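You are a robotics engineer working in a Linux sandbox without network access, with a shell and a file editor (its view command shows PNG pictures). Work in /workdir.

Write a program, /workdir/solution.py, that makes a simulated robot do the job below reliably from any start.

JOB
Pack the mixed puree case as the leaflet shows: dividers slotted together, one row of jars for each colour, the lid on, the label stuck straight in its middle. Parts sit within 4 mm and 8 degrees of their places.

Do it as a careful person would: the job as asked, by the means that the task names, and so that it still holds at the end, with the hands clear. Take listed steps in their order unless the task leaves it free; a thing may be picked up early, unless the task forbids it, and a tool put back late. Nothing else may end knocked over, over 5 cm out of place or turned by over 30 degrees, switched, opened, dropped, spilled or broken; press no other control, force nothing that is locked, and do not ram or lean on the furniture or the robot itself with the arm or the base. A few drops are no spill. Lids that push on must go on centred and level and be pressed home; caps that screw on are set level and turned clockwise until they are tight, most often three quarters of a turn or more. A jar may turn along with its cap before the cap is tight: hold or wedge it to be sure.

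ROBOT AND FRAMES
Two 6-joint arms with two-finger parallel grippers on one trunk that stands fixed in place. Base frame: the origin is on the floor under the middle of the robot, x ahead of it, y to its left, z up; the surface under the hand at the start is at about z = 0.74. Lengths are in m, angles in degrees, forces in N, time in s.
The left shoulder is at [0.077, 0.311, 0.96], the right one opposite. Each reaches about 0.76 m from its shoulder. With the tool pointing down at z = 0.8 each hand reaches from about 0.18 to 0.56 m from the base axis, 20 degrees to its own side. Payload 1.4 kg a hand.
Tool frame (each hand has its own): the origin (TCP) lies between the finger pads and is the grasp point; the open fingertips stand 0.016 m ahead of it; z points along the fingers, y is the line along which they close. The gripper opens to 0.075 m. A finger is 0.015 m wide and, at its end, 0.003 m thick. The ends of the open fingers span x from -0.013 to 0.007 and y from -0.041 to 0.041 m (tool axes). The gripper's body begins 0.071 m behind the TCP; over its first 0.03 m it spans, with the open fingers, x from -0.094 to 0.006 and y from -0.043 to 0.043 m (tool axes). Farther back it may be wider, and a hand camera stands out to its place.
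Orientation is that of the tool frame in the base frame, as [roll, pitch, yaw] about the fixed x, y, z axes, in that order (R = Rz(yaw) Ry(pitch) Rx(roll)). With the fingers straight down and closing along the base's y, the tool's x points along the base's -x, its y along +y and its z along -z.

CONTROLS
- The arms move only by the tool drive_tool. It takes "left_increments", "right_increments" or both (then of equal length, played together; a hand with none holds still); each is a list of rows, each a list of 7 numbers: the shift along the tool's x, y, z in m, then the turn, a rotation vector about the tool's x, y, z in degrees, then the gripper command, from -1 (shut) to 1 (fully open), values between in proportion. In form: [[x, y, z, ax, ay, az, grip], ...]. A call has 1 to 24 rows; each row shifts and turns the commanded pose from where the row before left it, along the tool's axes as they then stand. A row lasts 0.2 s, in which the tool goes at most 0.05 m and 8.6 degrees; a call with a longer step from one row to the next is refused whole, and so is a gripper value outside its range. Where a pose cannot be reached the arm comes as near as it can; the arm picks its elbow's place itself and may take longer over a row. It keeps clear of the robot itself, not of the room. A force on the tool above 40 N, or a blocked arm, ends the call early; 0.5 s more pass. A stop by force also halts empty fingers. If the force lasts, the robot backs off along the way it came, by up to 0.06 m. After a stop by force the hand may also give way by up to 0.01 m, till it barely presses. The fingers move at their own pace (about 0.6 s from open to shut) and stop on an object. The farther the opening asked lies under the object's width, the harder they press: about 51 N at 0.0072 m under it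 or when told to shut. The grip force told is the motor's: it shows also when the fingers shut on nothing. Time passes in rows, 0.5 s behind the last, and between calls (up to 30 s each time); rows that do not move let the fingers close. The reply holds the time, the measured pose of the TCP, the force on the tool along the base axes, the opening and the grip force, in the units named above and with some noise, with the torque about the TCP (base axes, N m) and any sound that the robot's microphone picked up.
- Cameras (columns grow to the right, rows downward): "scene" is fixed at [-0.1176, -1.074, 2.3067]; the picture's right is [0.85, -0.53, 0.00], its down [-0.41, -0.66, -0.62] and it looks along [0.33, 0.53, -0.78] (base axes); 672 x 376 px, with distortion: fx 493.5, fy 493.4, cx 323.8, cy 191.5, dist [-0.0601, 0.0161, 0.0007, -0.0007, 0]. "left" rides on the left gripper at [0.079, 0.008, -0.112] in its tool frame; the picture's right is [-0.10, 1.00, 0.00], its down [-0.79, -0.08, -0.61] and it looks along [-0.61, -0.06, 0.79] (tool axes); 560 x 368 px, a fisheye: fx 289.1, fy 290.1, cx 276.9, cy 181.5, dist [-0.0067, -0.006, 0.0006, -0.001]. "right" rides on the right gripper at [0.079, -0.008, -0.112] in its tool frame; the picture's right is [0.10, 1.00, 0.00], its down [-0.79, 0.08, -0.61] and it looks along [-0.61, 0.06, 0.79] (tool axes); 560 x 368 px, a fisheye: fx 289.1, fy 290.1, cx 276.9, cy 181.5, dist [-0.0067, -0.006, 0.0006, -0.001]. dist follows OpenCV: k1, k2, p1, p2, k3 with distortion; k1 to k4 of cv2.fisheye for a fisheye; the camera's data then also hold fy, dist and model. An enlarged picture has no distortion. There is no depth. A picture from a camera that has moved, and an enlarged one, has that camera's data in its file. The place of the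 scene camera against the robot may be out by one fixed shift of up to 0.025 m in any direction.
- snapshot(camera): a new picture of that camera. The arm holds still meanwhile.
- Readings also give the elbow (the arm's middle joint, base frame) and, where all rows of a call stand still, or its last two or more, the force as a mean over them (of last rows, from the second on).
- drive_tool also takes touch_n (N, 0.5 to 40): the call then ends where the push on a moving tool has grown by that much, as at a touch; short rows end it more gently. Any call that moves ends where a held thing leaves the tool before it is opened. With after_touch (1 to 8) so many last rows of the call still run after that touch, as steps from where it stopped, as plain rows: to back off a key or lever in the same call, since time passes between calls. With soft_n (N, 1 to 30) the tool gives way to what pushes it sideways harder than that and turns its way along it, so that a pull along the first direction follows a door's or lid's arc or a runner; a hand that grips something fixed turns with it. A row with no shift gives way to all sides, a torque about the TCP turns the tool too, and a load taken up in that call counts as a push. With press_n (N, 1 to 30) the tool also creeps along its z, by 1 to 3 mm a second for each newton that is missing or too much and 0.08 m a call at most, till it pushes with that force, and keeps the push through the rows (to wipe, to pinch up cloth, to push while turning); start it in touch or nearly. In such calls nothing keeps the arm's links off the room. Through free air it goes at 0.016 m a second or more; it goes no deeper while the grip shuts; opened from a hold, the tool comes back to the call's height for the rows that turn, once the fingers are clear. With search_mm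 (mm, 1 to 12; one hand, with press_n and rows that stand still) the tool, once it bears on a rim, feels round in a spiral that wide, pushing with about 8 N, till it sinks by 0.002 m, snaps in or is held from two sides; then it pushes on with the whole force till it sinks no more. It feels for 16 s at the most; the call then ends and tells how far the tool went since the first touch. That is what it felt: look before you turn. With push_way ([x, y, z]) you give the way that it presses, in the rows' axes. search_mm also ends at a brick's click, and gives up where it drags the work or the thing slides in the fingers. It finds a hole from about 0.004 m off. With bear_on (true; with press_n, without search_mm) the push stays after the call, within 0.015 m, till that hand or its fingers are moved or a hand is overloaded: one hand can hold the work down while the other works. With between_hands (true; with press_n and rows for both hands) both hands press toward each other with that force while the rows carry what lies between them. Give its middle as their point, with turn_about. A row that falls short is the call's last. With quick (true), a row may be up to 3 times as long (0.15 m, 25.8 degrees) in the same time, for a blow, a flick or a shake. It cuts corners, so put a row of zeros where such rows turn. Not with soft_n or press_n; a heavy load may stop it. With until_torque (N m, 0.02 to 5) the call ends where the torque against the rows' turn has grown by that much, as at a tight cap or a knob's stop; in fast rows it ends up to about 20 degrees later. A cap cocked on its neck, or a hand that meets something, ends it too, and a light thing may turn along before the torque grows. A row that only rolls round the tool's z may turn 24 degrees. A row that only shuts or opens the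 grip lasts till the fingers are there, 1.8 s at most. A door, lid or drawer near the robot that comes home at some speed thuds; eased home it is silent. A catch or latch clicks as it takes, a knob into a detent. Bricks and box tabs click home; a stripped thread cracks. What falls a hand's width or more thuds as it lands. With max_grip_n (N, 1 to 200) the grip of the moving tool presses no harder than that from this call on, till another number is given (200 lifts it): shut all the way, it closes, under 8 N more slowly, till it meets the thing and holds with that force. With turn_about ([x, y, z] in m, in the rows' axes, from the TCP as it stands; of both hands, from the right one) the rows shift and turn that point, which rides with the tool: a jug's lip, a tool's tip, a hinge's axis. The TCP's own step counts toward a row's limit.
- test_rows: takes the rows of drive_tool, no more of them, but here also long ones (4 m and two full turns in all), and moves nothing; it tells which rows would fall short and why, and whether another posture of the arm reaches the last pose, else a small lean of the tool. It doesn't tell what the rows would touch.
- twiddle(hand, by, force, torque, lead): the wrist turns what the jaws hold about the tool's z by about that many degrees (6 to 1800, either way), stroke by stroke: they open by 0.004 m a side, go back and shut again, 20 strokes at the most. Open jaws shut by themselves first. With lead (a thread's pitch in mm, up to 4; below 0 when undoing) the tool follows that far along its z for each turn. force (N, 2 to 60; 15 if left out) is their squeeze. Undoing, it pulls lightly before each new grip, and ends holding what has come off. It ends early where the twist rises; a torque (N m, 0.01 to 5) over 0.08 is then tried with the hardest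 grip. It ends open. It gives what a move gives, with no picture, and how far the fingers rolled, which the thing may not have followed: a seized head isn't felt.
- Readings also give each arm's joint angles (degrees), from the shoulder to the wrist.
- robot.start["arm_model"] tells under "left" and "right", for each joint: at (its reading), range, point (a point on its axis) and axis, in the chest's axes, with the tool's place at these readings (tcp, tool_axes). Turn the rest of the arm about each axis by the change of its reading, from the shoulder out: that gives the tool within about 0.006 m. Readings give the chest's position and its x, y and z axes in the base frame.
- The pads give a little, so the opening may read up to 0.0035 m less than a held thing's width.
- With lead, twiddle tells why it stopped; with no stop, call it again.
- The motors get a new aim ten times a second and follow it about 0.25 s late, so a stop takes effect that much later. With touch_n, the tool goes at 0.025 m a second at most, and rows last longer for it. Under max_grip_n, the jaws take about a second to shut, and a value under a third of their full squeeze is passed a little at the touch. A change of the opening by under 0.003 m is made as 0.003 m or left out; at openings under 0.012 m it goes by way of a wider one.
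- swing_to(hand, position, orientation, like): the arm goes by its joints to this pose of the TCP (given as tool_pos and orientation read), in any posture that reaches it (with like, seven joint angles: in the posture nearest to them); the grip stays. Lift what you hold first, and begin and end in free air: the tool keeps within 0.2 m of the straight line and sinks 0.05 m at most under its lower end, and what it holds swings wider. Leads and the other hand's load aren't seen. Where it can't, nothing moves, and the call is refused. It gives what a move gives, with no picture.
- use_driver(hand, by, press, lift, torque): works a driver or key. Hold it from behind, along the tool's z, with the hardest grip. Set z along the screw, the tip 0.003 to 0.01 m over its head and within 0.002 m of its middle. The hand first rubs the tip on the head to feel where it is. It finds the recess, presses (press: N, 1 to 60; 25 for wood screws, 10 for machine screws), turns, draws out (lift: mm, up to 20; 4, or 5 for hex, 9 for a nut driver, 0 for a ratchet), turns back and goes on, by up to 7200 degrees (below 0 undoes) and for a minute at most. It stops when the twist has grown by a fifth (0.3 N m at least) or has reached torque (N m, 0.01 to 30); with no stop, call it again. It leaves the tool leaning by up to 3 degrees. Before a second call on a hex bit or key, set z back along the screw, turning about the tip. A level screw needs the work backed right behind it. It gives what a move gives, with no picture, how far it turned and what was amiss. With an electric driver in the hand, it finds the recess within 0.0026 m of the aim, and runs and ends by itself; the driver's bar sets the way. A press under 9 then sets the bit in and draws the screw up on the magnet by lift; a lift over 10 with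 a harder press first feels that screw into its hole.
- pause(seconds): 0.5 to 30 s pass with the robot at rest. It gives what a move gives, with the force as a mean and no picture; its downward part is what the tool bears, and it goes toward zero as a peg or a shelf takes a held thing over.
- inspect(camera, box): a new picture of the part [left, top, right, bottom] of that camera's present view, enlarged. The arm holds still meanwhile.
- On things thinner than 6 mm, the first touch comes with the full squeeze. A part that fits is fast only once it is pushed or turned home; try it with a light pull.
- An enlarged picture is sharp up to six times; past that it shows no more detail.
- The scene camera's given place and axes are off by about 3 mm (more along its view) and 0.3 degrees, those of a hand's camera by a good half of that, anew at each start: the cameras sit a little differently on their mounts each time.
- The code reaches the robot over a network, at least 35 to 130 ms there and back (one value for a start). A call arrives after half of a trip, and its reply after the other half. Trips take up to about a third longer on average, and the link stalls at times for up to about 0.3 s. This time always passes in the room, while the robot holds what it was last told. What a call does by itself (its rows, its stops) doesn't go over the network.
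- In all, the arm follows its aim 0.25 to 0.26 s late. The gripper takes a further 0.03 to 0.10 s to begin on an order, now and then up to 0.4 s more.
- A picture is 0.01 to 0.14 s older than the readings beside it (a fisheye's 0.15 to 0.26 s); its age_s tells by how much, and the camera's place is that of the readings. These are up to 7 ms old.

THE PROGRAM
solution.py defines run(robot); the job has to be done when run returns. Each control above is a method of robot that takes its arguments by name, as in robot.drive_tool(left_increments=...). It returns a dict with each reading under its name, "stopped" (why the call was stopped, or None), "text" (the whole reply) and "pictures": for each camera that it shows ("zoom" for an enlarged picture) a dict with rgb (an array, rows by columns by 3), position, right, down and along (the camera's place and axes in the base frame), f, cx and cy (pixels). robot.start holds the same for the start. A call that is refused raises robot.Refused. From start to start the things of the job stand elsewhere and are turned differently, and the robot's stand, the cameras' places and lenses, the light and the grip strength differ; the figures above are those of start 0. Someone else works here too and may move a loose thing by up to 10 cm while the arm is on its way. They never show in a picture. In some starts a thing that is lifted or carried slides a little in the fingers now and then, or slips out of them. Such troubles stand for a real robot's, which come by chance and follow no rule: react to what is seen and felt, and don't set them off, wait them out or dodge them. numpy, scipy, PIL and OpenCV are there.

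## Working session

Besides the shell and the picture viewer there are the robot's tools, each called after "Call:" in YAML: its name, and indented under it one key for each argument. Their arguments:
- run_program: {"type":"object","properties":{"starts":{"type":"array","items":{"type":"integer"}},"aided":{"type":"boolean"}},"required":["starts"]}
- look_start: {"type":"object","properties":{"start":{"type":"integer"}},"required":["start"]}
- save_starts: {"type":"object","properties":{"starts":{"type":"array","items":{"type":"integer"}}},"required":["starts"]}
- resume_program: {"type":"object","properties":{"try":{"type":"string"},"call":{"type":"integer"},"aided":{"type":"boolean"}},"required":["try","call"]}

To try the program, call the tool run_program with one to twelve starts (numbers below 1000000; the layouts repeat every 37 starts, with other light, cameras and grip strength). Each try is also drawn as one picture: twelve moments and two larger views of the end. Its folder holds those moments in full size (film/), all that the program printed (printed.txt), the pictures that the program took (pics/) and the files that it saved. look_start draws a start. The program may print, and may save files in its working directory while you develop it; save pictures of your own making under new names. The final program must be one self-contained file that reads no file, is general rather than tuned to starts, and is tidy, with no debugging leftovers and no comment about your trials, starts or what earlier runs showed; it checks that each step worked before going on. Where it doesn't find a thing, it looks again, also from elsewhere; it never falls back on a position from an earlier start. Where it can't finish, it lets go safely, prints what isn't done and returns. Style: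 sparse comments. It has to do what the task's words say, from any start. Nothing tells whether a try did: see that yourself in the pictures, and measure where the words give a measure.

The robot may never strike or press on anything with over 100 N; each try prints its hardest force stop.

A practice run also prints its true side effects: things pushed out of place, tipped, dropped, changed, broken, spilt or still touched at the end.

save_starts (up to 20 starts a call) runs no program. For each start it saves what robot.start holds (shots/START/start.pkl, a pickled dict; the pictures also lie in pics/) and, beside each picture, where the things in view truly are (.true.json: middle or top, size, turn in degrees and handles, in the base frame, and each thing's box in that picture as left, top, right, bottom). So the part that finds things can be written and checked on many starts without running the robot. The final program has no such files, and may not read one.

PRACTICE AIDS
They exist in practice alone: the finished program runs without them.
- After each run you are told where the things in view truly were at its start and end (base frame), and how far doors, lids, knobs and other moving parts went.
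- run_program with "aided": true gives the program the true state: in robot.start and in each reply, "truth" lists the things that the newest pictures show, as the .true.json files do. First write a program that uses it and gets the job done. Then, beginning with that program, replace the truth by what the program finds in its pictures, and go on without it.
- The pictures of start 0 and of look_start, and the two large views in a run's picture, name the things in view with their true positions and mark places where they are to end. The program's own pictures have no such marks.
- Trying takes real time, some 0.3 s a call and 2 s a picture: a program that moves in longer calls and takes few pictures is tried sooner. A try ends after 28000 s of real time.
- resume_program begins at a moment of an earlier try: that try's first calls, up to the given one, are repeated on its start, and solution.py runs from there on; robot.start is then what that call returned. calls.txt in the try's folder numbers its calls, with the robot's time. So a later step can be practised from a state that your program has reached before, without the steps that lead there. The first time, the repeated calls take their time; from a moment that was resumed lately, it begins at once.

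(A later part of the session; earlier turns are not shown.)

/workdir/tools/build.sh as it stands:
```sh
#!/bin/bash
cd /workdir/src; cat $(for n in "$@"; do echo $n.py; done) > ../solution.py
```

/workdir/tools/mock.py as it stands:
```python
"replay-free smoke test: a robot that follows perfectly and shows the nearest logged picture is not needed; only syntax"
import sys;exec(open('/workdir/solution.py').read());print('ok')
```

Call:
run_program:
  starts: [0,16,2]
  aided: true

```text
start 0: the program ran to its end; ended at 5 s after 3 calls; force stops 0; side effects: none; picture: runs/030_start0/film.png
truly, at the start (base frame, m): puree case middle [0.484, -0.066, 0.777], turned -89.0 degrees; long divider strip middle [0.332, -0.307, 0.772], turned -94.0 degrees; long divider strip middle [0.362, -0.308, 0.772], turned -94.0 degrees; short divider strip middle [0.391, -0.31, 0.773], turned -94.0 degrees; short divider strip middle [0.421, -0.312, 0.773], turned -94.0 degrees; short divider strip middle [0.451, -0.314, 0.773], turned -94.0 degrees; puree jar middle [0.385, 0.372, 0.774], turned 77.0 degrees; puree jar middle [0.639, 0.192, 0.774], turned -55.0 degrees; puree jar middle [0.348, 0.119, 0.774], turned -125.0 degrees; puree jar middle [0.454, 0.104, 0.774], turned -73.0 degrees; puree jar middle [0.472, 0.402, 0.774], turned -42.0 degrees; puree jar middle [0.552, 0.262, 0.774], turned 167.0 degrees; puree jar middle [0.44, 0.272, 0.774], turned 44.0 degrees; puree jar middle [0.544, 0.172, 0.774], turned -94.0 degrees; puree jar middle [0.581, 0.363, 0.774], turned 158.0 degrees; puree jar middle [0.357, 0.259, 0.774], turned 7.0 degrees
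truly, at the end (base frame, m): puree case middle [0.484, -0.066, 0.777], turned -89.0 degrees; long divider strip middle [0.332, -0.307, 0.772], turned -94.0 degrees; long divider strip middle [0.362, -0.308, 0.772], turned -94.0 degrees; short divider strip middle [0.391, -0.31, 0.773], turned -94.0 degrees; short divider strip middle [0.421, -0.312, 0.773], turned -94.0 degrees; short divider strip middle [0.451, -0.314, 0.773], turned -94.0 degrees; puree jar middle [0.385, 0.372, 0.774], turned 77.0 degrees; puree jar middle [0.639, 0.192, 0.774], turned -55.0 degrees; puree jar middle [0.348, 0.119, 0.774], turned -125.0 degrees; puree jar middle [0.454, 0.104, 0.774], turned -73.0 degrees; puree jar middle [0.472, 0.402, 0.774], turned -42.0 degrees; puree jar middle [0.552, 0.262, 0.774], turned 167.0 degrees; puree jar middle [0.44, 0.272, 0.774], turned 44.0 degrees; puree jar middle [0.544, 0.172, 0.774], turned -94.0 degrees; puree jar middle [0.581, 0.363, 0.774], turned 158.0 degrees; puree jar middle [0.357, 0.259, 0.774], turned 7.0 degrees
KeyError: 'left_tool_pos'

start 16: the program ran to its end; ended at 5 s after 3 calls; force stops 0; side effects: none; picture: runs/030_start16/film.png
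truly, at the start (base frame, m): puree case middle [0.499, -0.128, 0.777], turned -86.0 degrees; long divider strip middle [0.339, -0.388, 0.772], turned -92.0 degrees; long divider strip middle [0.369, -0.389, 0.772], turned -92.0 degrees; short divider strip middle [0.399, -0.39, 0.773], turned -92.0 degrees; short divider strip middle [0.429, -0.391, 0.773], turned -92.0 degrees; short divider strip middle [0.459, -0.392, 0.773], turned -92.0 degrees; puree jar middle [0.552, 0.279, 0.774], turned -173.0 degrees; puree jar middle [0.65, 0.036, 0.774], turned 43.0 degrees; puree jar middle [0.35, 0.153, 0.774], turned 67.0 degrees; puree jar middle [0.35, -0.061, 0.774], turned 29.0 degrees; puree jar middle [0.452, 0.412, 0.774], turned -61.0 degrees; puree jar middle [0.556, 0.149, 0.774], turned 161.0 degrees; puree jar middle [0.391, 0.254, 0.774], turned 145.0 degrees; puree jar middle [0.659, -0.096, 0.774], turned 154.0 degrees; puree jar middle [0.58, 0.418, 0.774], turned 10.0 degrees; puree jar middle [0.432, 0.1, 0.774], turned -78.0 degrees
truly, at the end (base frame, m): puree case middle [0.499, -0.128, 0.777], turned -86.0 degrees; long divider strip middle [0.339, -0.388, 0.772], turned -92.0 degrees; long divider strip middle [0.369, -0.389, 0.772], turned -92.0 degrees; short divider strip middle [0.399, -0.39, 0.773], turned -92.0 degrees; short divider strip middle [0.429, -0.391, 0.773], turned -92.0 degrees; short divider strip middle [0.459, -0.392, 0.773], turned -92.0 degrees; puree jar middle [0.552, 0.279, 0.774], turned -173.0 degrees; puree jar middle [0.65, 0.036, 0.774], turned 43.0 degrees; puree jar middle [0.35, 0.153, 0.774], turned 67.0 degrees; puree jar middle [0.35, -0.061, 0.774], turned 29.0 degrees; puree jar middle [0.452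, 0.412, 0.774], turned -61.0 degrees; puree jar middle [0.556, 0.149, 0.774], turned 161.0 degrees; puree jar middle [0.391, 0.254, 0.774], turned 145.0 degrees; puree jar middle [0.659, -0.096, 0.774], turned 154.0 degrees; puree jar middle [0.58, 0.418, 0.774], turned 10.0 degrees; puree jar middle [0.432, 0.1, 0.774], turned -78.0 degrees
KeyError: 'left_tool_pos'

start 2: the program ran to its end; ended at 5 s after 3 calls; force stops 0; side effects: none; picture: runs/030_start2/film.png
truly, at the start (base frame, m): puree case middle [0.474, -0.023, 0.777], turned -94.0 degrees; long divider strip middle [0.353, -0.338, 0.772], turned -102.0 degrees; long divider strip middle [0.382, -0.344, 0.772], turned -102.0 degrees; short divider strip middle [0.411, -0.35, 0.773], turned -102.0 degrees; short divider strip middle [0.441, -0.356, 0.773], turned -102.0 degrees; short divider strip middle [0.47, -0.362, 0.773], turned -102.0 degrees; puree jar middle [0.483, 0.519, 0.774], turned -169.0 degrees; puree jar middle [0.416, 0.231, 0.774], turned -89.0 degrees; puree jar middle [0.543, 0.31, 0.774], turned -117.0 degrees; puree jar middle [0.412, 0.437, 0.774], turned -169.0 degrees; puree jar middle [0.655, 0.216, 0.774], turned -61.0 degrees; puree jar middle [0.504, 0.225, 0.774], turned -111.0 degrees; puree jar middle [0.385, 0.151, 0.774], turned 161.0 degrees; puree jar middle [0.534, 0.404, 0.774], turned -42.0 degrees; puree jar middle [0.669, 0.506, 0.774], turned 80.0 degrees; puree jar middle [0.654, -0.137, 0.774], turned 92.0 degrees
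truly, at the end (base frame, m): puree case middle [0.474, -0.023, 0.777], turned -94.0 degrees; long divider strip middle [0.353, -0.338, 0.772], turned -102.0 degrees; long divider strip middle [0.382, -0.344, 0.772], turned -102.0 degrees; short divider strip middle [0.411, -0.35, 0.773], turned -102.0 degrees; short divider strip middle [0.441, -0.356, 0.773], turned -102.0 degrees; short divider strip middle [0.47, -0.362, 0.773], turned -102.0 degrees; puree jar middle [0.483, 0.519, 0.774], turned -169.0 degrees; puree jar middle [0.653, 0.125, 0.774], turned 127.0 degrees; puree jar middle [0.416, 0.231, 0.774], turned -89.0 degrees; puree jar middle [0.543, 0.31, 0.774], turned -117.0 degrees; puree jar middle [0.412, 0.437, 0.774], turned -169.0 degrees; puree jar middle [0.655, 0.216, 0.774], turned -61.0 degrees; puree jar middle [0.504, 0.225, 0.774], turned -111.0 degrees; puree jar middle [0.385, 0.151, 0.774], turned 161.0 degrees; puree jar middle [0.534, 0.404, 0.774], turned -42.0 degrees; puree jar middle [0.669, 0.506, 0.774], turned 80.0 degrees
KeyError: 'left_tool_pos'
```

```bash
cd /workdir && ls && ls src tools && wc -l src/*.py && cat tools/b.sh
```

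```text
calib.pkl
pics
runs
shots
solution.py
src
start0
tools
src:
arm.py
bench.py
dbg.py
find.py
jars.py
job.py
kin.py
models.py
room.py
shot.py
strips.py
track.py
view.py
world.py
x0.py
x1.py
x2.py
x3.py
x4.py
xb.py
xh.py
xs.py
xv.py

tools:
b.sh
brief.sh
build.sh
cal.py
calib.py
dev.py
dims.py
mock.py
mont.py
pics.py
reach.py
sim.py
simall.sh
stubs.py
t_body.py
t_body2.py
t_cnt.py
t_find.py
t_fing.py
t_fing2.py
t_held.py
t_jar.py
t_jar2.py
t_label.py
t_label2.py
t_label3.py
t_slip.py
t_tmp.py
t_truth.py
  192 src/arm.py
  279 src/bench.py
   56 src/dbg.py
   60 src/find.py
  180 src/jars.py
   48 src/job.py
  106 src/kin.py
  203 src/models.py
   69 src/room.py
  115 src/shot.py
   96 src/strips.py
  115 src/track.py
   44 src/view.py
   87 src/world.py
   30 src/x0.py
   81 src/x1.py
   34 src/x2.py
    9 src/x3.py
   22 src/x4.py
   40 src/xb.py
   24 src/xh.py
   44 src/xs.py
   42 src/xv.py
 1976 total
cd /workdir; tools/build.sh kin view track shot arm world find models room bench strips jars job "$@" dbg && python3 tools/mock.py
```

```bash
cd /workdir && cat src/kin.py src/view.py src/arm.py
```

```text
from functools import lru_cache

import numpy as np
import cv2
from scipy.optimize import linear_sum_assignment
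from scipy.spatial import ConvexHull
from scipy.spatial.distance import cdist
from scipy.spatial.transform import Rotation as Rot

SIDE = {'left': 1, 'right': -1}
LO = np.radians([-148, -88, 2, -88, 2, -118])
HI = np.radians([148, 118, 175, 88, 178, 118])
FOLDED = np.radians(155)
FLIP = np.diag([-1., 1, -1])


def rx(a):
    c, s = np.cos(a), np.sin(a)
    return np.array([[1, 0, 0], [0, c, -s], [0, s, c]])


def ry(a):
    c, s = np.cos(a), np.sin(a)
    return np.array([[c, 0, s], [0, 1, 0], [-s, 0, c]])


def rz(a):
    c, s = np.cos(a), np.sin(a)
    return np.array([[c, -s, 0], [s, c, 0], [0, 0, 1]])


def pose(p=(0, 0, 0), R=None):
    T = np.eye(4)
    T[:3, 3] = p
    if R is not None:
        T[:3, :3] = R
    return T


def inv(T):
    return pose(-T[:3, :3].T @ T[:3, 3], T[:3, :3].T)


def apply(T, P):
    return np.asarray(P, float) @ T[:3, :3].T + T[:3, 3]


def rotvec(R):
    return Rot.from_matrix(R).as_rotvec()


def rotmat(v):
    return cv2.Rodrigues(np.asarray(v, float))[0]


def wrap(a, period=2 * np.pi):
    return (a + period / 2) % period - period / 2


def aim(heading, tilt=0.):
    """Tool axes with level jaws, the fingers leaning from straight down toward the heading."""
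    return rz(heading) @ ry(-tilt) @ FLIP


def pinch(heading, dip, roll):
    """Tool axes with one finger above the other, pointing along the heading and down by the dip."""
    return aim(heading, np.pi / 2 - dip) @ rz(roll)


def chain(hand, q):
    """Joint origins, joint axes and the tool's pose."""
    R0 = rz(q[0])
    base = np.array([.06, .3 * SIDE[hand], .96])
    shoulder = base + R0 @ [.02, 0, 0]
    elbow = shoulder + R0 @ ry(q[1]) @ [0, 0, .264]
    wrist = elbow + R0 @ ry(q[1] + q[2] - np.pi / 2) @ [.245, 0, .06]
    R4 = R0 @ ry(q[1] + q[2] + q[3] - np.pi)
    cross = wrist + R4 @ [0, 0, -.074]
    R5 = R4 @ rx(q[4] - np.pi / 2)
    R = R5 @ rz(q[5]) @ FLIP
    origins = np.array([base, shoulder, elbow, wrist, cross, cross])
    axes = np.array([R0[:, 2], R0[:, 1], R0[:, 1], R0[:, 1], R4[:, 0], R5[:, 2]])
    return origins, axes, pose(cross + R @ [.044, 0, .1663], R)


def fk(hand, q):
    return chain(hand, q)[2]


def ik(hand, T):
    """Joint angles with the elbow up, and the room left to the nearest limit (below 0: out of reach)."""
    w = apply(T, [-.044, 0, -.1663]) - [.06, .3 * SIDE[hand], .96]
    yaw = np.arctan2(w[1], w[0])
    M = rz(-yaw) @ T[:3, :3] @ FLIP
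    pitch = np.arctan2(M[0, 2], M[2, 2])
    swing = -np.arcsin(np.clip(M[1, 2], -1, 1))
    roll = np.arctan2(M[1, 0], M[1, 1])
    r = np.hypot(w[0], w[1]) - .02 + .074 * np.sin(pitch)
    h = w[2] + .074 * np.cos(pitch)
    a, b, d = .264, np.hypot(.245, .06), np.hypot(r, h)
    bend = np.arccos(np.clip((d * d - a * a - b * b) / (2 * a * b), -1, 1))
    q1 = np.arctan2(r, h) - np.arctan2(b * np.sin(bend), a + b * np.cos(bend))
    q2 = bend + np.arctan2(.06, .245)
    q = np.array([yaw, q1, q2, pitch + np.pi - q1 - q2, swing + np.pi / 2, roll])
    room = min((q - LO).min(), (HI - q).min(), FOLDED - q2, bend - .2 if d < a + b else (a + b - d) * 10 - .2)
    return q, room


class View:
    """A picture with its lens; points are given in the camera's frame."""

    def __init__(self, pic):
        self.raw = np.asarray(pic['rgb'])
        self.h, self.w = self.raw.shape[:2]
        self.f = np.array([pic['f'], pic.get('fy', pic['f'])], float)
        self.c = np.array([pic['cx'], pic['cy']], float)
        self.model = pic.get('model')
        self.k = np.asarray(pic.get('dist', [0] * 5), float)
        u, _, vt = np.linalg.svd(np.c_[pic['right'], pic['down'], pic['along']])
        self.told = pose(pic['position'], u @ vt)

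    def project(self, P):
        P = np.asarray(P, float)
        k = self.k
        if self.model == 'fisheye':
            r = np.hypot(P[..., 0], P[..., 1]) + 1e-12
            t = np.minimum(np.arctan2(r, P[..., 2]), 1.7)
            t2 = t * t
            xy = P[..., :2] * (t * (1 + t2 * (k[0] + t2 * (k[1] + t2 * (k[2] + t2 * k[3])))) / r)[..., None]
        else:
            xy = P[..., :2] / np.maximum(P[..., 2:], 1e-3)
            if self.model == 'radial':
                x, y = xy[..., 0], xy[..., 1]
                r2 = np.minimum(x * x + y * y, 2)
                g = 1 + r2 * (k[0] + r2 * (k[1] + r2 * k[4]))
                xy = np.stack([x * g + 2 * k[2] * x * y + k[3] * (r2 + 2 * x * x),
                               y * g + 2 * k[3] * x * y + k[2] * (r2 + 2 * y * y)], -1)
        return xy * self.f + self.c

    def rays(self, uv):
        want = (np.asarray(uv, float) - self.c) / self.f
        xy = want.copy()
        for _ in range(6):
            if self.model == 'fisheye':
                t = np.linalg.norm(xy, axis=-1, keepdims=True) + 1e-12
                d = np.concatenate([xy * np.sin(t) / t, np.cos(t)], -1)
            else:
                d = np.concatenate([xy, np.ones_like(xy[..., :1])], -1)
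            xy = xy + want - (self.project(d) - self.c) / self.f
        return d / np.linalg.norm(d, axis=-1, keepdims=True)


class Trouble(Exception):
    pass


def reading(reply, hand):
    return pose(reply[hand + '_tool_pos'], Rot.from_euler('xyz', reply[hand + '_orientation'], degrees=True).as_matrix())


def difference(A, B):
    """The nudge that takes pose A to pose B."""
    M = inv(A) @ B
    return np.r_[M[:3, 3], rotvec(M[:3, :3])]


def between(A, B, s):
    return nudge(A, s * difference(A, B))


def shifted(T, d):
    return pose(T[:3, 3] + d, T[:3, :3])


def true_tool(hand, q, err):
    """The tool's pose with the errors of stand, joints and hand mount."""
    base = pose([.06, .3 * SIDE[hand], .96])
    q = q + err[6:12] + err[18:24] * (q - [0, .4, 1.4, 1., 1.57, 0])
    return nudge(nudge(base, err[:6]) @ inv(base) @ fk(hand, q), err[12:18])


class Arm:
    PLAY = np.radians([.15, .07, .05, .05, .07, .09])
    DEAD = np.radians([.03, .05, .05, .08, .08, .15])
    STIFF = np.array([80., 80, 80, 35, 35, 35])

    def __init__(self, robot, hand):
        self.robot, self.hand = robot, hand
        self.friction = np.radians([.35, 1.1, .65, .62, .62, .6])
        self.bias = np.radians([0, 0, -.4, .2, 0, 0])
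        self.err = np.zeros(24)
        self.cmd = reading(robot.start, hand)
        self.mount = inv(self.cmd) @ View(robot.start['pictures'][hand]).told
        self.q = ik(hand, self.cmd)[0]
        self.play = np.zeros(6)
        self.way = np.zeros(6)
        self.opening = robot.start[hand + '_opening']
        self.grip, self.synced = 1., False
        self.held = self.in_hand = self.lost = self.first = None

    def moved_to(self, q):
        self.play = np.clip(self.play - (q - self.q), -self.PLAY, self.PLAY)
        self.q = q

    def link(self):
        return self.q + self.play

    def tool(self):
        return true_tool(self.hand, self.link(), self.err)

    def solve(self, T):
        """Link angles that truly put the tool at T, and the room left to the limits."""
        guess = T
        for _ in range(4):
            q, room = ik(self.hand, guess)
            guess = guess @ inv(true_tool(self.hand, q, self.err)) @ T
        return q, room

    def sag(self, q):
        origins, axes, T = chain(self.hand, q)
        return np.cross(axes, T[:3, 3] - origins)[:, 2] * 9.81 * (self.held.weight if self.held else 0) / self.STIFF

    def take(self, reply):
        self.moved_to(ik(self.hand, reading(reply, self.hand))[0])
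        self.opening = reply[self.hand + '_opening']

    def send(self, poses, still=1, **options):
        rows, at = [], self.cmd
        for T in poses:
            d = difference(at, T)
            n = int(max(np.linalg.norm(d[:3]) / .049, np.linalg.norm(d[3:]) / .148)) + 1
            for k in range(n):
                step = difference(between(at, T, k / n), between(at, T, (k + 1) / n))
                rows.append([*map(float, step[:3]), *map(float, np.degrees(step[3:])), self.grip])
            at = T
        rows += [[0.] * 6 + [self.grip]] * still
        for k in range(0, len(rows), 24):
            reply = self.robot.drive_tool(**{self.hand + '_increments': rows[k:k + 24]}, **options)
            why = reply['stopped'] or ('out of reach' in reply['text'] and 'a pose is out of reach')
            if self.held and (reply[self.hand + '_opening'] < .5 * self.held.width or 'left the tool' in str(why)):
                LOG('note', 'lost', self.held.name, why)
                why, self.lost, self.held = f'the {self.held.name} slipped out', self.held, None
            if why:
                self.take(reply)
                self.cmd, self.synced = reading(reply, self.hand), False
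                self.way[:] = 0
                LOG('stopped', self.hand, why)
                raise Trouble(why)
        self.cmd = at
        return reply

    def sync(self):
        """Make the commanded pose known again; needs free air."""
        T = fk(self.hand, self.q)
        angles = Rot.from_matrix(T[:3, :3]).as_euler('xyz', degrees=True)
        try:
            reply = self.robot.swing_to(hand=self.hand, position=T[:3, 3].tolist(), orientation=angles.tolist())
        except self.robot.Refused:
            return
        self.take(reply)
        self.cmd, self.synced = T, True
        self.way[:] = 0

    def follow(self, path, still=1):
        """Run through link angles, leading each joint by its friction and play."""
        q, play, way = self.q.copy(), self.play.copy(), self.way.copy()
        lead = ik(self.hand, self.cmd)[0] - q - self.sag(q)
        poses = []
        for link in path:
            e = link - q - play
            go = abs(e) > self.DEAD
            sign = np.sign(e)
            care = np.where((sign != way) & (len(path) == 1), .75, 1)
            lead = np.where(go, self.bias + sign * self.friction * care, lead)
            if not poses and len(path) > 1 and (go & (sign != way)).any():
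                poses.append(fk(self.hand, q + lead + self.sag(q)))
            play = np.where(go, -sign * self.PLAY, play)
            q = np.where(go, link - play, q)
            way = np.where(go, sign, way)
            poses.append(fk(self.hand, np.clip(q + lead + self.sag(q), LO + .005, HI - .005)))
        far = abs(q - self.q).max() > .08
        reply = self.send(poses, still)
        if len(path) > 1:
            self.q, self.play = q, play
        self.take(reply)
        self.way = way
        short = (q - self.q) * go * (care == 1)
        if abs(short).max() > .1:
            self.synced = False
        short = np.clip(short, -.012, .012) * .6 if far else np.clip(short, -.006, .006) * .3
        self.bias += short
        self.friction = np.clip(self.friction + .2 * short * way, .003, .028)

    def miss(self, T, point=(0, 0, 0)):
        """How far a point of the tool is from where pose T has it, and the turn between them."""
        now = self.tool()
        return apply(T, point) - apply(now, point), np.linalg.norm(difference(now, T)[3:])

    def settle(self, T, tol=.001, point=(0, 0, 0), tries=6):
        for _ in range(tries):
            d, turn = self.miss(T, point)
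            if np.linalg.norm(d * [1, 1, .5]) < tol and turn < 10 * tol:
                return True
            self.follow(self.links([T]))
        return False

    def sink(self, goal, start, end, point, step=.003):
        """Go down along goal(height) in small, corrected steps; gives the height where the hand stays."""
        height, idle, waits = start, 0, 0
        d = self.miss(goal(height), point)[0]
        while idle < 3 and height - d[2] > end + .001:
            last = height - d[2]
            waits = waits + 1 if np.hypot(*d[:2]) > .0015 and waits < 2 and d[2] > -.003 else 0
            height = max(min(height - step * (not waits), last), last - .006, end - .002)
            self.follow(self.links([goal(height)]))
            d = self.miss(goal(height), point)[0]
            idle = idle + 1 if height - d[2] > last - .001 and d[2] < -.002 else 0
            LOG('sink', '%.1f' % ((height - d[2]) * 1e3), d * 1e3)
        return height - d[2]

    def through(self, stops, pace=.02, still=1):
        """Go along straight lines, by about the pace in each row."""
        poses = []
        for A, B in zip([self.tool()] + stops, stops):
            d = difference(A, B)
            n = int(max(np.linalg.norm(d[:3]) / pace, np.linalg.norm(d[3:]) / min(.1, 6 * pace))) + 1
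            poses += [between(A, B, (k + 1) / n) for k in range(n)]
        self.follow(self.links(poses), still)

    def line(self, T, pace=.02, still=1):
        self.through([T], pace, still)

    def links(self, poses):
        solved = [self.solve(T) for T in poses]
        if min(room for _, room in solved) < -.1:
            raise Trouble('a pose is out of reach')
        return [q for q, _ in solved]

    def fingers(self, width, force=None, rows=2):
        self.grip = float(np.clip(2 * width / .075 - 1, -1, 1))
        self.take(self.send([], rows, **({'max_grip_n': force} if force else {})))
        return self.opening
```

```bash
cd /workdir && cat src/track.py src/shot.py src/world.py src/find.py
```

```text
def sample(img, uv):
    uv = np.asarray(uv, np.float32)
    flat = uv.reshape(-1, 2)
    pad = -len(flat) % 512
    flat = np.concatenate([flat, np.zeros((pad, 2), np.float32)]).reshape(-1, 512, 2)
    out = cv2.remap(img, flat, None, cv2.INTER_LINEAR, borderMode=cv2.BORDER_REPLICATE)
    out = out.reshape(-1, *img.shape[2:])
    return out[:len(out) - pad].reshape(*uv.shape[:-1], *img.shape[2:])


def edge(a, b, side, channel=0, width=0., step=.005):
    """Samples on a line: point, tangent, the way to the brighter side, channel, ridge width."""
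    a, b = np.asarray(a, float), np.asarray(b, float)
    n = max(2, int(np.linalg.norm(b - a) / step))
    P = a + (b - a) * ((np.arange(n) + .5) / n)[:, None]
    rest = np.r_[(b - a) / np.linalg.norm(b - a), side, channel, width]
    return np.c_[P, np.tile(rest, (n, 1))]


def nudge(T, d):
    """Shift and turn a pose in its own frame."""
    return T @ pose(d[:3], rotmat(d[3:]))


def profiles(view, T, E, maps, free, reach):
    """Edge strength across each visible sample, and how a change of pose moves the sample."""
    P = E[:, :3]
    uv = view.project(apply(T, P))
    along = view.project(apply(T, P + 1e-4 * E[:, 3:6])) - uv
    across = view.project(apply(T, P + 1e-4 * E[:, 6:9])) - uv
    along /= np.linalg.norm(along, axis=1, keepdims=True) + 1e-12
    normal = np.c_[-along[:, 1], along[:, 0]]
    scale = (normal * across).sum(1)
    normal *= np.where(scale < 0, -1, 1)[:, None]
    seen = (uv > 2).all(1) & (uv < [view.w - 3, view.h - 3]).all(1) & (sample(free, uv) > .99)
    seen &= apply(T, P)[:, 2] > .01
    E, P, uv, along, normal, scale = E[seen], P[seen], uv[seen], along[seen], normal[seen], abs(scale[seen])
    if len(E) < 4:
        return None
    offs = np.arange(-reach, reach + .1, .5)
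    grid = uv[:, None] + offs[None, :, None] * normal[:, None]
    half = np.maximum(E[:, 10] * scale * 5e3, np.where(E[:, 10] > 0, .9, 0))[:, None, None] * normal[:, None]
    score = np.zeros(grid.shape[:2])
    for c, img in enumerate(maps):
        m = E[:, 9] == c
        if not m.any():
            continue
        n, t = normal[m, None], 1.5 * along[m, None]

        def rise(g):
            return sum(sample(img, g + n + k * t) - sample(img, g - n + k * t) for k in (-1, 0, 1)) / 3
        up, down = rise(grid[m] - half[m]), -rise(grid[m] + half[m])
        ridge = np.sqrt(np.maximum(up, 0) * np.maximum(down, 0))
        score[m] = np.where(E[m, 10:] > 0, ridge, up)
    score *= sample(free, grid) > .99
    J = np.stack([((view.project(apply(nudge(T, d), P)) - uv) * normal).sum(1) for d in np.eye(6) * 1e-5], 1) / 1e-5
    return np.maximum(score, 0), J, seen


def track(view, T, E, maps, free, cov, strong=.25, noise=1., slack=1.):
    """Fit a model's pose in the camera to the picture's edges, given its likely pose and spread."""
    rng = np.random.default_rng(0)
    L = np.linalg.cholesky(cov + 1e-12 * np.eye(6))
    got = profiles(view, T, E, maps, free, 1)
    if got is None:
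        return None
    spread = np.percentile(np.linalg.norm(got[1] @ L, axis=1), 80)
    reach = int(np.clip(3 * spread, 4, 40))
    z = np.zeros(6)
    if reach > 4:
        score, J, _ = profiles(view, T, E, maps, free, reach)
        score = np.minimum(score / strong, 1.5).astype(np.float32)
        pick = slice(None, None, max(1, len(J) // 120))
        score, A = score[pick], 2 * (J @ L)[pick]
        Z = rng.normal(size=(2500, 6)) * 1.3
        for blur in (reach / 8, reach / 12, reach / 18, 1., .7, .5):
            blur = max(blur, .5)
            soft = cv2.dilate(score, np.ones((1, 2 * int(blur * 1.5) + 1), np.uint8))
            soft = np.pad(cv2.GaussianBlur(soft, (0, 1), 2 * blur), ((0, 0), (1, 1)))
            at = np.clip(np.rint(Z @ A.T).astype(int) + 2 * reach + 1, 0, 4 * reach + 2)
            value = soft[np.arange(len(A)), at].mean(1) - .004 * (Z ** 2).sum(1)
            best = Z[np.argsort(-value)[:50]]
            z = best[0]
            stir = np.linalg.cholesky(np.linalg.inv(A.T @ A / len(A) / (2 * blur) ** 2 * 6 + 4 * np.eye(6)))
            Z = np.r_[best, best[rng.integers(50, size=1500)] + rng.normal(size=(1500, 6)) @ stir.T]
    d = L @ z
    for reach, tol in ((4, 1.5), (3, 1.), (2, .7), (2, .7)):
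        got = profiles(view, nudge(T, d), E, maps, free, reach + 1)
        if got is None:
            return None
        score, J, seen = got
        offs = np.arange(-reach - 1, reach + 1.1, .5)
        k = np.argmax((score * np.exp(-.5 * (offs / (1.5 * reach)) ** 2))[:, 1:-1], 1) + 1
        i = np.arange(len(k))
        for _ in range(2):
            k = np.clip(k + (score[i, k + 1] > score[i, k]) - 1 * (score[i, k - 1] > score[i, k]), 1, len(offs) - 2)
        a, b, c = score[i, k - 1], score[i, k], score[i, k + 1]
        miss = offs[k] + np.clip(.25 * (a - c) / np.minimum(a - 2 * b + c, -1e-9), -.5, .5)
        clear = np.clip(b / strong * 2 - .6, 0, 1) * (b >= np.maximum(a, c))
        A, z0 = J @ L, np.linalg.solve(L, d)
        dz = np.zeros(6)
        for _ in range(5):
            w = clear / (1 + ((miss - A @ dz) / tol / slack) ** 2) ** 2 / noise ** 2
            H = A.T @ (w[:, None] * A) + np.eye(6)
            dz = np.linalg.solve(H, A.T @ (w * miss) - z0)
        d = L @ (z0 + dz)
    miss = miss - A @ dz
    good = np.zeros(len(E), bool)
    good[seen] = (clear > .5) & (abs(miss) < slack)
    info = J.T @ (w[:, None] * J)
    return {'T': nudge(T, d), 'info': info, 'pull': np.linalg.solve(info + 1e-3 * np.eye(6), J.T @ (w * miss)),
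            'cov': L @ np.linalg.inv(H) @ L.T, 'good': good, 'seen': seen, 'shift': d, 'miss': miss,
            'share': good.sum() / seen.sum(), 'count': int(good.sum()), 'odd': np.linalg.norm(z0 + dz)}


def finger_outline(half):
    """Corners of one finger (tool axes) at half an opening."""
    return np.array([[x, half + y, z] for z, back, thick in FINGER for x, y in ((.006, 0), (.006, thick), (back, 0), (back, thick * .6))])


FINGER = [(.016, -.008, .003), (.005, -.016, .005), (-.005, -.022, .0075), (-.015, -.028, .0105),
          (-.03, -.037, .0165), (-.045, -.055, .022), (-.062, -.09, .025)]
OUTLINE_SHIFT = [.0001, -.0004, -.0025]


class Shot(View):
    """A hand camera's picture with colour maps, and the part of it that the hand leaves free."""

    def __init__(self, pic, arm):
        super().__init__(pic)
        self.hand, self.arm, self.link = arm.hand, arm, arm.link()
        self.free = np.ones((self.h, self.w), np.float32)
        for side in (1, -1):
            self.hide(apply(inv(self.mount), finger_outline(arm.opening / 2) * [1, side, 1]), 5)
        self.hide(apply(inv(self.mount), [[x, y, z] for x in (-.094, .006) for y in np.linspace(-.05, .05, 7)
                                          for z in (-.064, -.11)]), 5)
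        if self.model == 'fisheye':
            u, v = np.meshgrid(np.arange(self.w) - self.c[0], np.arange(self.h) - self.c[1])
            self.free[np.hypot(u, v) > 1.02 * self.f[0]] = 0
        rgb = cv2.GaussianBlur(self.raw.astype(np.float32), (0, 0), .6)
        px = rgb[::3, ::3][self.free[::3, ::3] > 0]
        grey = np.full(3, 110, np.float32)
        for limit in (.3, .15):
            n = px / grey
            plain = (np.ptp(n, axis=1) < limit * n.max(1)) & (px.mean(1) > 45) & (px.max(1) < 235)
            if plain.sum() > 50:
                tint = np.median(px[plain] / px[plain].mean(1, keepdims=True), axis=0)
                grey = 110 * tint
        self.rgb = rgb / grey
        log = np.log(self.rgb + .08)
        self.rg, self.gb = log[..., 0] - log[..., 1], log[..., 1] - log[..., 2]
        self.blue = np.ascontiguousarray(self.rgb[..., 2])
        self.looks = {}

    @property
    def mount(self):
        return self.arm.mount

    def hide(self, P, margin):
        hull = cv2.convexHull(np.clip(self.project(P), -2000, 2000).astype(np.int32))
        cv2.fillPoly(self.free, [hull], 0)
        cv2.polylines(self.free, [hull], True, 0, 2 * margin)

    def camera(self):
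        return true_tool(self.hand, self.link, self.arm.err) @ self.mount

    def in_sight(self, Q):
        uv = self.project(Q)
        inside = (Q[..., 2] > .01) & (uv > 0).all(-1) & (uv < [self.w - 1, self.h - 1]).all(-1)
        return uv, inside & (sample(self.free, uv) > .99)

    def at(self, img, P):
        """A map's values at points in the room, and whether each is in sight."""
        uv, seen = self.in_sight(apply(inv(self.camera()), P))
        return sample(img, uv), seen

    def colour(self, name):
        """How much each pixel has a named look, from 0 to 1."""
        if name not in self.looks:
            rg, gb = self.rg, self.gb
            margin = {'purple': lambda: np.minimum(-gb - .2, rg - .08),
                      'green': lambda: np.minimum(gb - .22, -rg - .2),
                      'orange': lambda: np.minimum(rg - .44, gb - .25),
                      'brown': lambda: np.minimum(np.minimum(rg - .08, .46 - rg), gb - .2),
                      'teal': lambda: np.minimum(-rg - .13, .2 - abs(gb)),
                      'tinted': lambda: np.hypot(rg, gb) - .27,
                      'white': lambda: np.log(self.rgb.min(2) + .08) / 16,
                      'line': lambda: cv2.morphologyEx(self.blue, cv2.MORPH_TOPHAT, np.ones((9, 9))) / 4 - .07}[name]()
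            self.looks[name] = np.clip(.5 + margin / .12, 0, 1)
        return self.looks[name]


def true_mount(shots):
    """The camera's pose on the hand, from the outline of the open fingers in some pictures."""
    E = []
    for s in (1, -1):
        for (z0, b0, t0), (z1, b1, t1) in zip(FINGER[:4], FINGER[1:]):
            E.append(edge([.006, s * (.0375 + t0), z0], [.006, s * (.0375 + t1), z1], [0, s, 0], step=.002))
            E.append(edge([b0, s * .0375, z0], [b1, s * .0375, z1], [0, -s, 0], step=.002))
    E = np.concatenate(E)
    E[:, :3] += OUTLINE_SHIFT
    grey = np.median([shot.rgb.mean(2) for shot in shots], 0)
    fit = track(shots[0], inv(shots[0].mount), E, [grey], np.ones_like(grey), np.diag([3, 3, 3, 3, 3, 3]) ** 2 * 1e-6, .15, slack=1.5)
    LOG('mount', shots[0].hand, fit)
    return inv(fit['T']) if fit and fit['share'] > .7 else shots[0].mount


def slide(before, after, P):
    """How points P of a held thing (tool axes) have slid between the pads from one picture to the next."""
    def texture(shot, blur):
        grey = np.log(shot.rgb.mean(2) + .08)
        return cv2.GaussianBlur(grey, (0, 0), blur) - cv2.GaussianBlur(grey, (0, 0), 3 * blur)

    def values(shot, img, moves):
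        Q = np.array([apply(inv(shot.mount) @ pose([x, 0, z], ry(a)), P) for x, z, a in moves])
        v = np.tanh(sample(img, shot.project(Q)) / .1)
        v -= v.mean(1, keepdims=True)
        return v / (np.linalg.norm(v, axis=1, keepdims=True) + 1e-6)
    P = P[before.in_sight(apply(inv(before.mount), P))[1]]
    best, grid = np.zeros(3), np.mgrid[-4:5, -4:5, -4:5].reshape(3, -1).T * [.002, .002, .06]
    for blur, span in ((3, 1), (1.6, .35), (.8, .1)):
        moves = np.r_[[[0, 0, 0]], best + span * grid]
        match = values(after, texture(after, blur), moves) @ values(before, texture(before, blur), moves[:1])[0]
        best = moves[np.argmax(match - .015 * ((moves / [.004, .004, .1]) ** 2).sum(1))]
    LOG('slide', best * [1e3, 1e3, 57.3], match[0], match.max())
    if match.max() < .3:
        return None
    return pose([best[0], 0, best[1]], ry(best[2])) if match.max() > match[0] + .06 else pose()


class Calibration:
    """One filter over both arms' hidden errors and the places of the things they look at."""
    JITTER = np.diag([.0004] * 3 + [.0012] * 3) ** 2

    def __init__(self, arms):
        self.arms = arms
        self.slots = {'left': 0, 'right': 24}
        spread = [.01] * 3 + [.012, .025, .008] + [.008, .015, .015, .03, .025, .01] + \
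            [.003] * 3 + [.005, .005, .04] + [.007] * 6
        self.x = np.zeros(48)
        self.P = np.diag(spread * 2) ** 2
        for hand in arms:
            for p in ([.35, .1, .85], [.35, .5, .85], [.5, .3, .85]):
                q = ik(hand, pose(np.multiply(p, [1, SIDE[hand], 1]), aim(0, .2)))[0]
                H = self.slopes(lambda x: true_tool(hand, q, self.errors(hand, x)), self.own(hand))[:3]
                self.P -= self.P @ H.T @ np.linalg.solve(H @ self.P @ H.T + np.eye(3) * .012 ** 2, H @ self.P)

    def own(self, hand):
        return list(range(self.slots[hand], self.slots[hand] + 24))

    def errors(self, hand, x):
        return x[self.slots[hand]:self.slots[hand] + 24]

    def slopes(self, f, which, x=None):
        x = self.x if x is None else x
        T, H = f(x), np.zeros((6, len(x)))
        for i in which:
            y = x.copy()
            y[i] += 1e-5
            M = inv(T) @ f(y)
            H[:, i] = np.r_[M[:3, 3], M[2, 1], M[0, 2], M[1, 0]] / 1e-5
        return H

    def put(self, name, T, spread=.02, turn=.1, height=0.):
        """Start anew on where a thing stands."""
        if name not in self.slots:
            self.slots[name] = len(self.x)
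            self.x = np.r_[self.x, np.zeros(4)]
            self.P = np.pad(self.P, (0, 4))
        i = self.slots[name]
        self.x[i:i + 4] = *T[:3, 3], np.arctan2(T[1, 0], T[0, 0])
        self.P[i:i + 4] = self.P[:, i:i + 4] = 0
        self.P[i:i + 4, i:i + 4] = np.diag([spread, spread, height + 1e-5, turn]) ** 2

    def loosen(self, name, spread=.002, turn=.015):
        i = self.slots[name]
        self.P[i:i + 4, i:i + 4] += np.diag([spread, spread, 0, turn]) ** 2

    def place(self, name, x=None):
        x = self.x if x is None else x
        i = self.slots[name]
        return pose(x[i:i + 3], rz(x[i + 3]))

    def relative(self, shot, name):
        def f(x):
            return inv(true_tool(shot.hand, shot.link, self.errors(shot.hand, x)) @ shot.mount) @ self.place(name, x)
        return f, self.own(shot.hand) + list(range(self.slots[name], self.slots[name] + 4))

    def jitter(self, T):
        """The camera's own unsteadiness as a spread of the seen thing's pose."""
        R, p = T[:3, :3].T, T[:3, 3]
        A = np.block([[R, -R @ np.cross(np.eye(3), p)], [np.zeros((3, 3)), R]])
        return A @ self.JITTER @ A.T

    def expect(self, shot, name):
        f, which = self.relative(shot, name)
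        H, T = self.slopes(f, which), f(self.x)
        return T, H @ self.P @ H.T + self.jitter(T)

    def learn(self, shot, name, fit):
        f, which = self.relative(shot, name)
        seen = fit['T']
        noise = np.linalg.inv(fit['info'] + 1e-3 * np.eye(6)) + self.jitter(seen)
        x = self.x.copy()
        for _ in range(3):
            H = self.slopes(f, which, x)
            gain = self.P @ H.T @ np.linalg.inv(H @ self.P @ H.T + noise)
            x = self.x + gain @ (difference(f(x), seen) + fit['pull'] + H @ (x - self.x))
        self.x = x
        self.P = self.P - gain @ H @ self.P
        self.P = (self.P + self.P.T) / 2
        own = self.own(shot.hand)[:18]
        self.P[own, own] += np.array([5e-5] * 3 + [1.5e-4] * 9 + [5e-5] * 3 + [1.5e-4] * 3) ** 2
        for hand, arm in self.arms.items():
            arm.err = self.errors(hand, x)


TABLE = .74
CELL = .003


def floor_grid(z, box=(.1, .9, -.75, .75)):
    x, y = np.meshgrid(np.arange(box[0], box[1], CELL), np.arange(box[2], box[3], CELL), indexing='ij')
    return np.stack([x, y, np.full_like(x, z)], -1)


def peaks(score, count, apart):
    score = score.copy()
    for _ in range(count):
        i, j = np.unravel_index(np.argmax(score), score.shape)
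        yield i, j, score[i, j]
        cv2.circle(score, (int(j), int(i)), int(apart / CELL), -9, -1)


def search(shot, z, pattern, box, yaws, count=2):
    """Likely places of a flat pattern: (look, weight, rectangles as x0, x1, y0, y1) at height z."""
    P = floor_grid(z, box)
    maps = {}
    for look, _, _ in pattern:
        value, seen = shot.at(shot.colour(look), P)
        maps[look] = ((2 * value - 1) * seen).astype(np.float32)
    n = int(max(np.hypot(*np.abs(np.reshape(r, (2, 2))).max(1)) for _, _, rects in pattern for r in rects) / CELL) + 1
    u, v = np.mgrid[-n:n + 1, -n:n + 1] * CELL
    scores = []
    for yaw in yaws:
        x, y = u * np.cos(yaw) + v * np.sin(yaw), v * np.cos(yaw) - u * np.sin(yaw)
        kernels = dict.fromkeys(maps, 0)
        for look, weight, rects in pattern:
            inside = np.any([(x >= r[0]) & (x <= r[1]) & (y >= r[2]) & (y <= r[3]) for r in rects], 0)
            kernels[look] = kernels[look] + weight * inside / inside.sum()
        scores.append(sum(cv2.filter2D(maps[k], -1, kernels[k].astype(np.float32), borderType=cv2.BORDER_CONSTANT)
                          for k in maps))
    scores = np.array(scores) / sum(abs(weight) for _, weight, _ in pattern)
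    return [(score, pose([*P[i, j, :2], TABLE], rz(yaws[np.argmax(scores[:, i, j])])))
            for i, j, score in peaks(scores.max(0), count, .05)]


def mirrored(*rects):
    return [r for x0, x1, y0, y1 in rects for r in ((x0, x1, y0, y1), (-x1, -x0, -y1, -y0))]


CASE_PATTERN = [('brown', 1, [(-.1, .1, -.07, .07)]),
                ('brown', 1, mirrored((-.105, .105, .068, .079), (.095, .107, -.078, .078))),
                ('brown', -1.5, mirrored((-.12, .12, .087, .1), (.116, .13, -.09, .09))),
                ('line', .7, mirrored((-.11, .11, .083, .089), (.113, .12, -.085, .085)))]
LID_PATTERN = [('brown', 1, [(-.12, .12, -.06, .06)]), ('teal', 2, mirrored((-.12, .12, .07, .09))),
               ('teal', -.5, mirrored((.13, .15, -.09, .09))), ('brown', -.7, mirrored((.13, .15, -.06, .06)))]
RACK = [(-.06, .115), (-.03, .115), (0, .0825), (.03, .0825), (.06, .0825)]
RACK_PATTERN = [('line', 2, [(-a, a, y - .002, y + .002) for y, a in RACK]),
                ('line', -1, [(-.08, .08, y + .008, y + .022) for y, _ in RACK[:4]]),
                ('brown', .5, [(-.075, .075, -.06, .06)]),
                ('line', -.7, mirrored((.09, .115, -.003, .003)) + [(s * .1 - .012, s * .1 + .012, y - .003, y + .003)
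                                                                   for s in (1, -1) for y in (.03, .06)])]
LABEL_PATTERN = [('white', 1, [(-.035, .035, -.035, .035)]),
                 ('white', -1, mirrored((-.045, .045, .042, .052), (.042, .049, -.045, .045)))]
```

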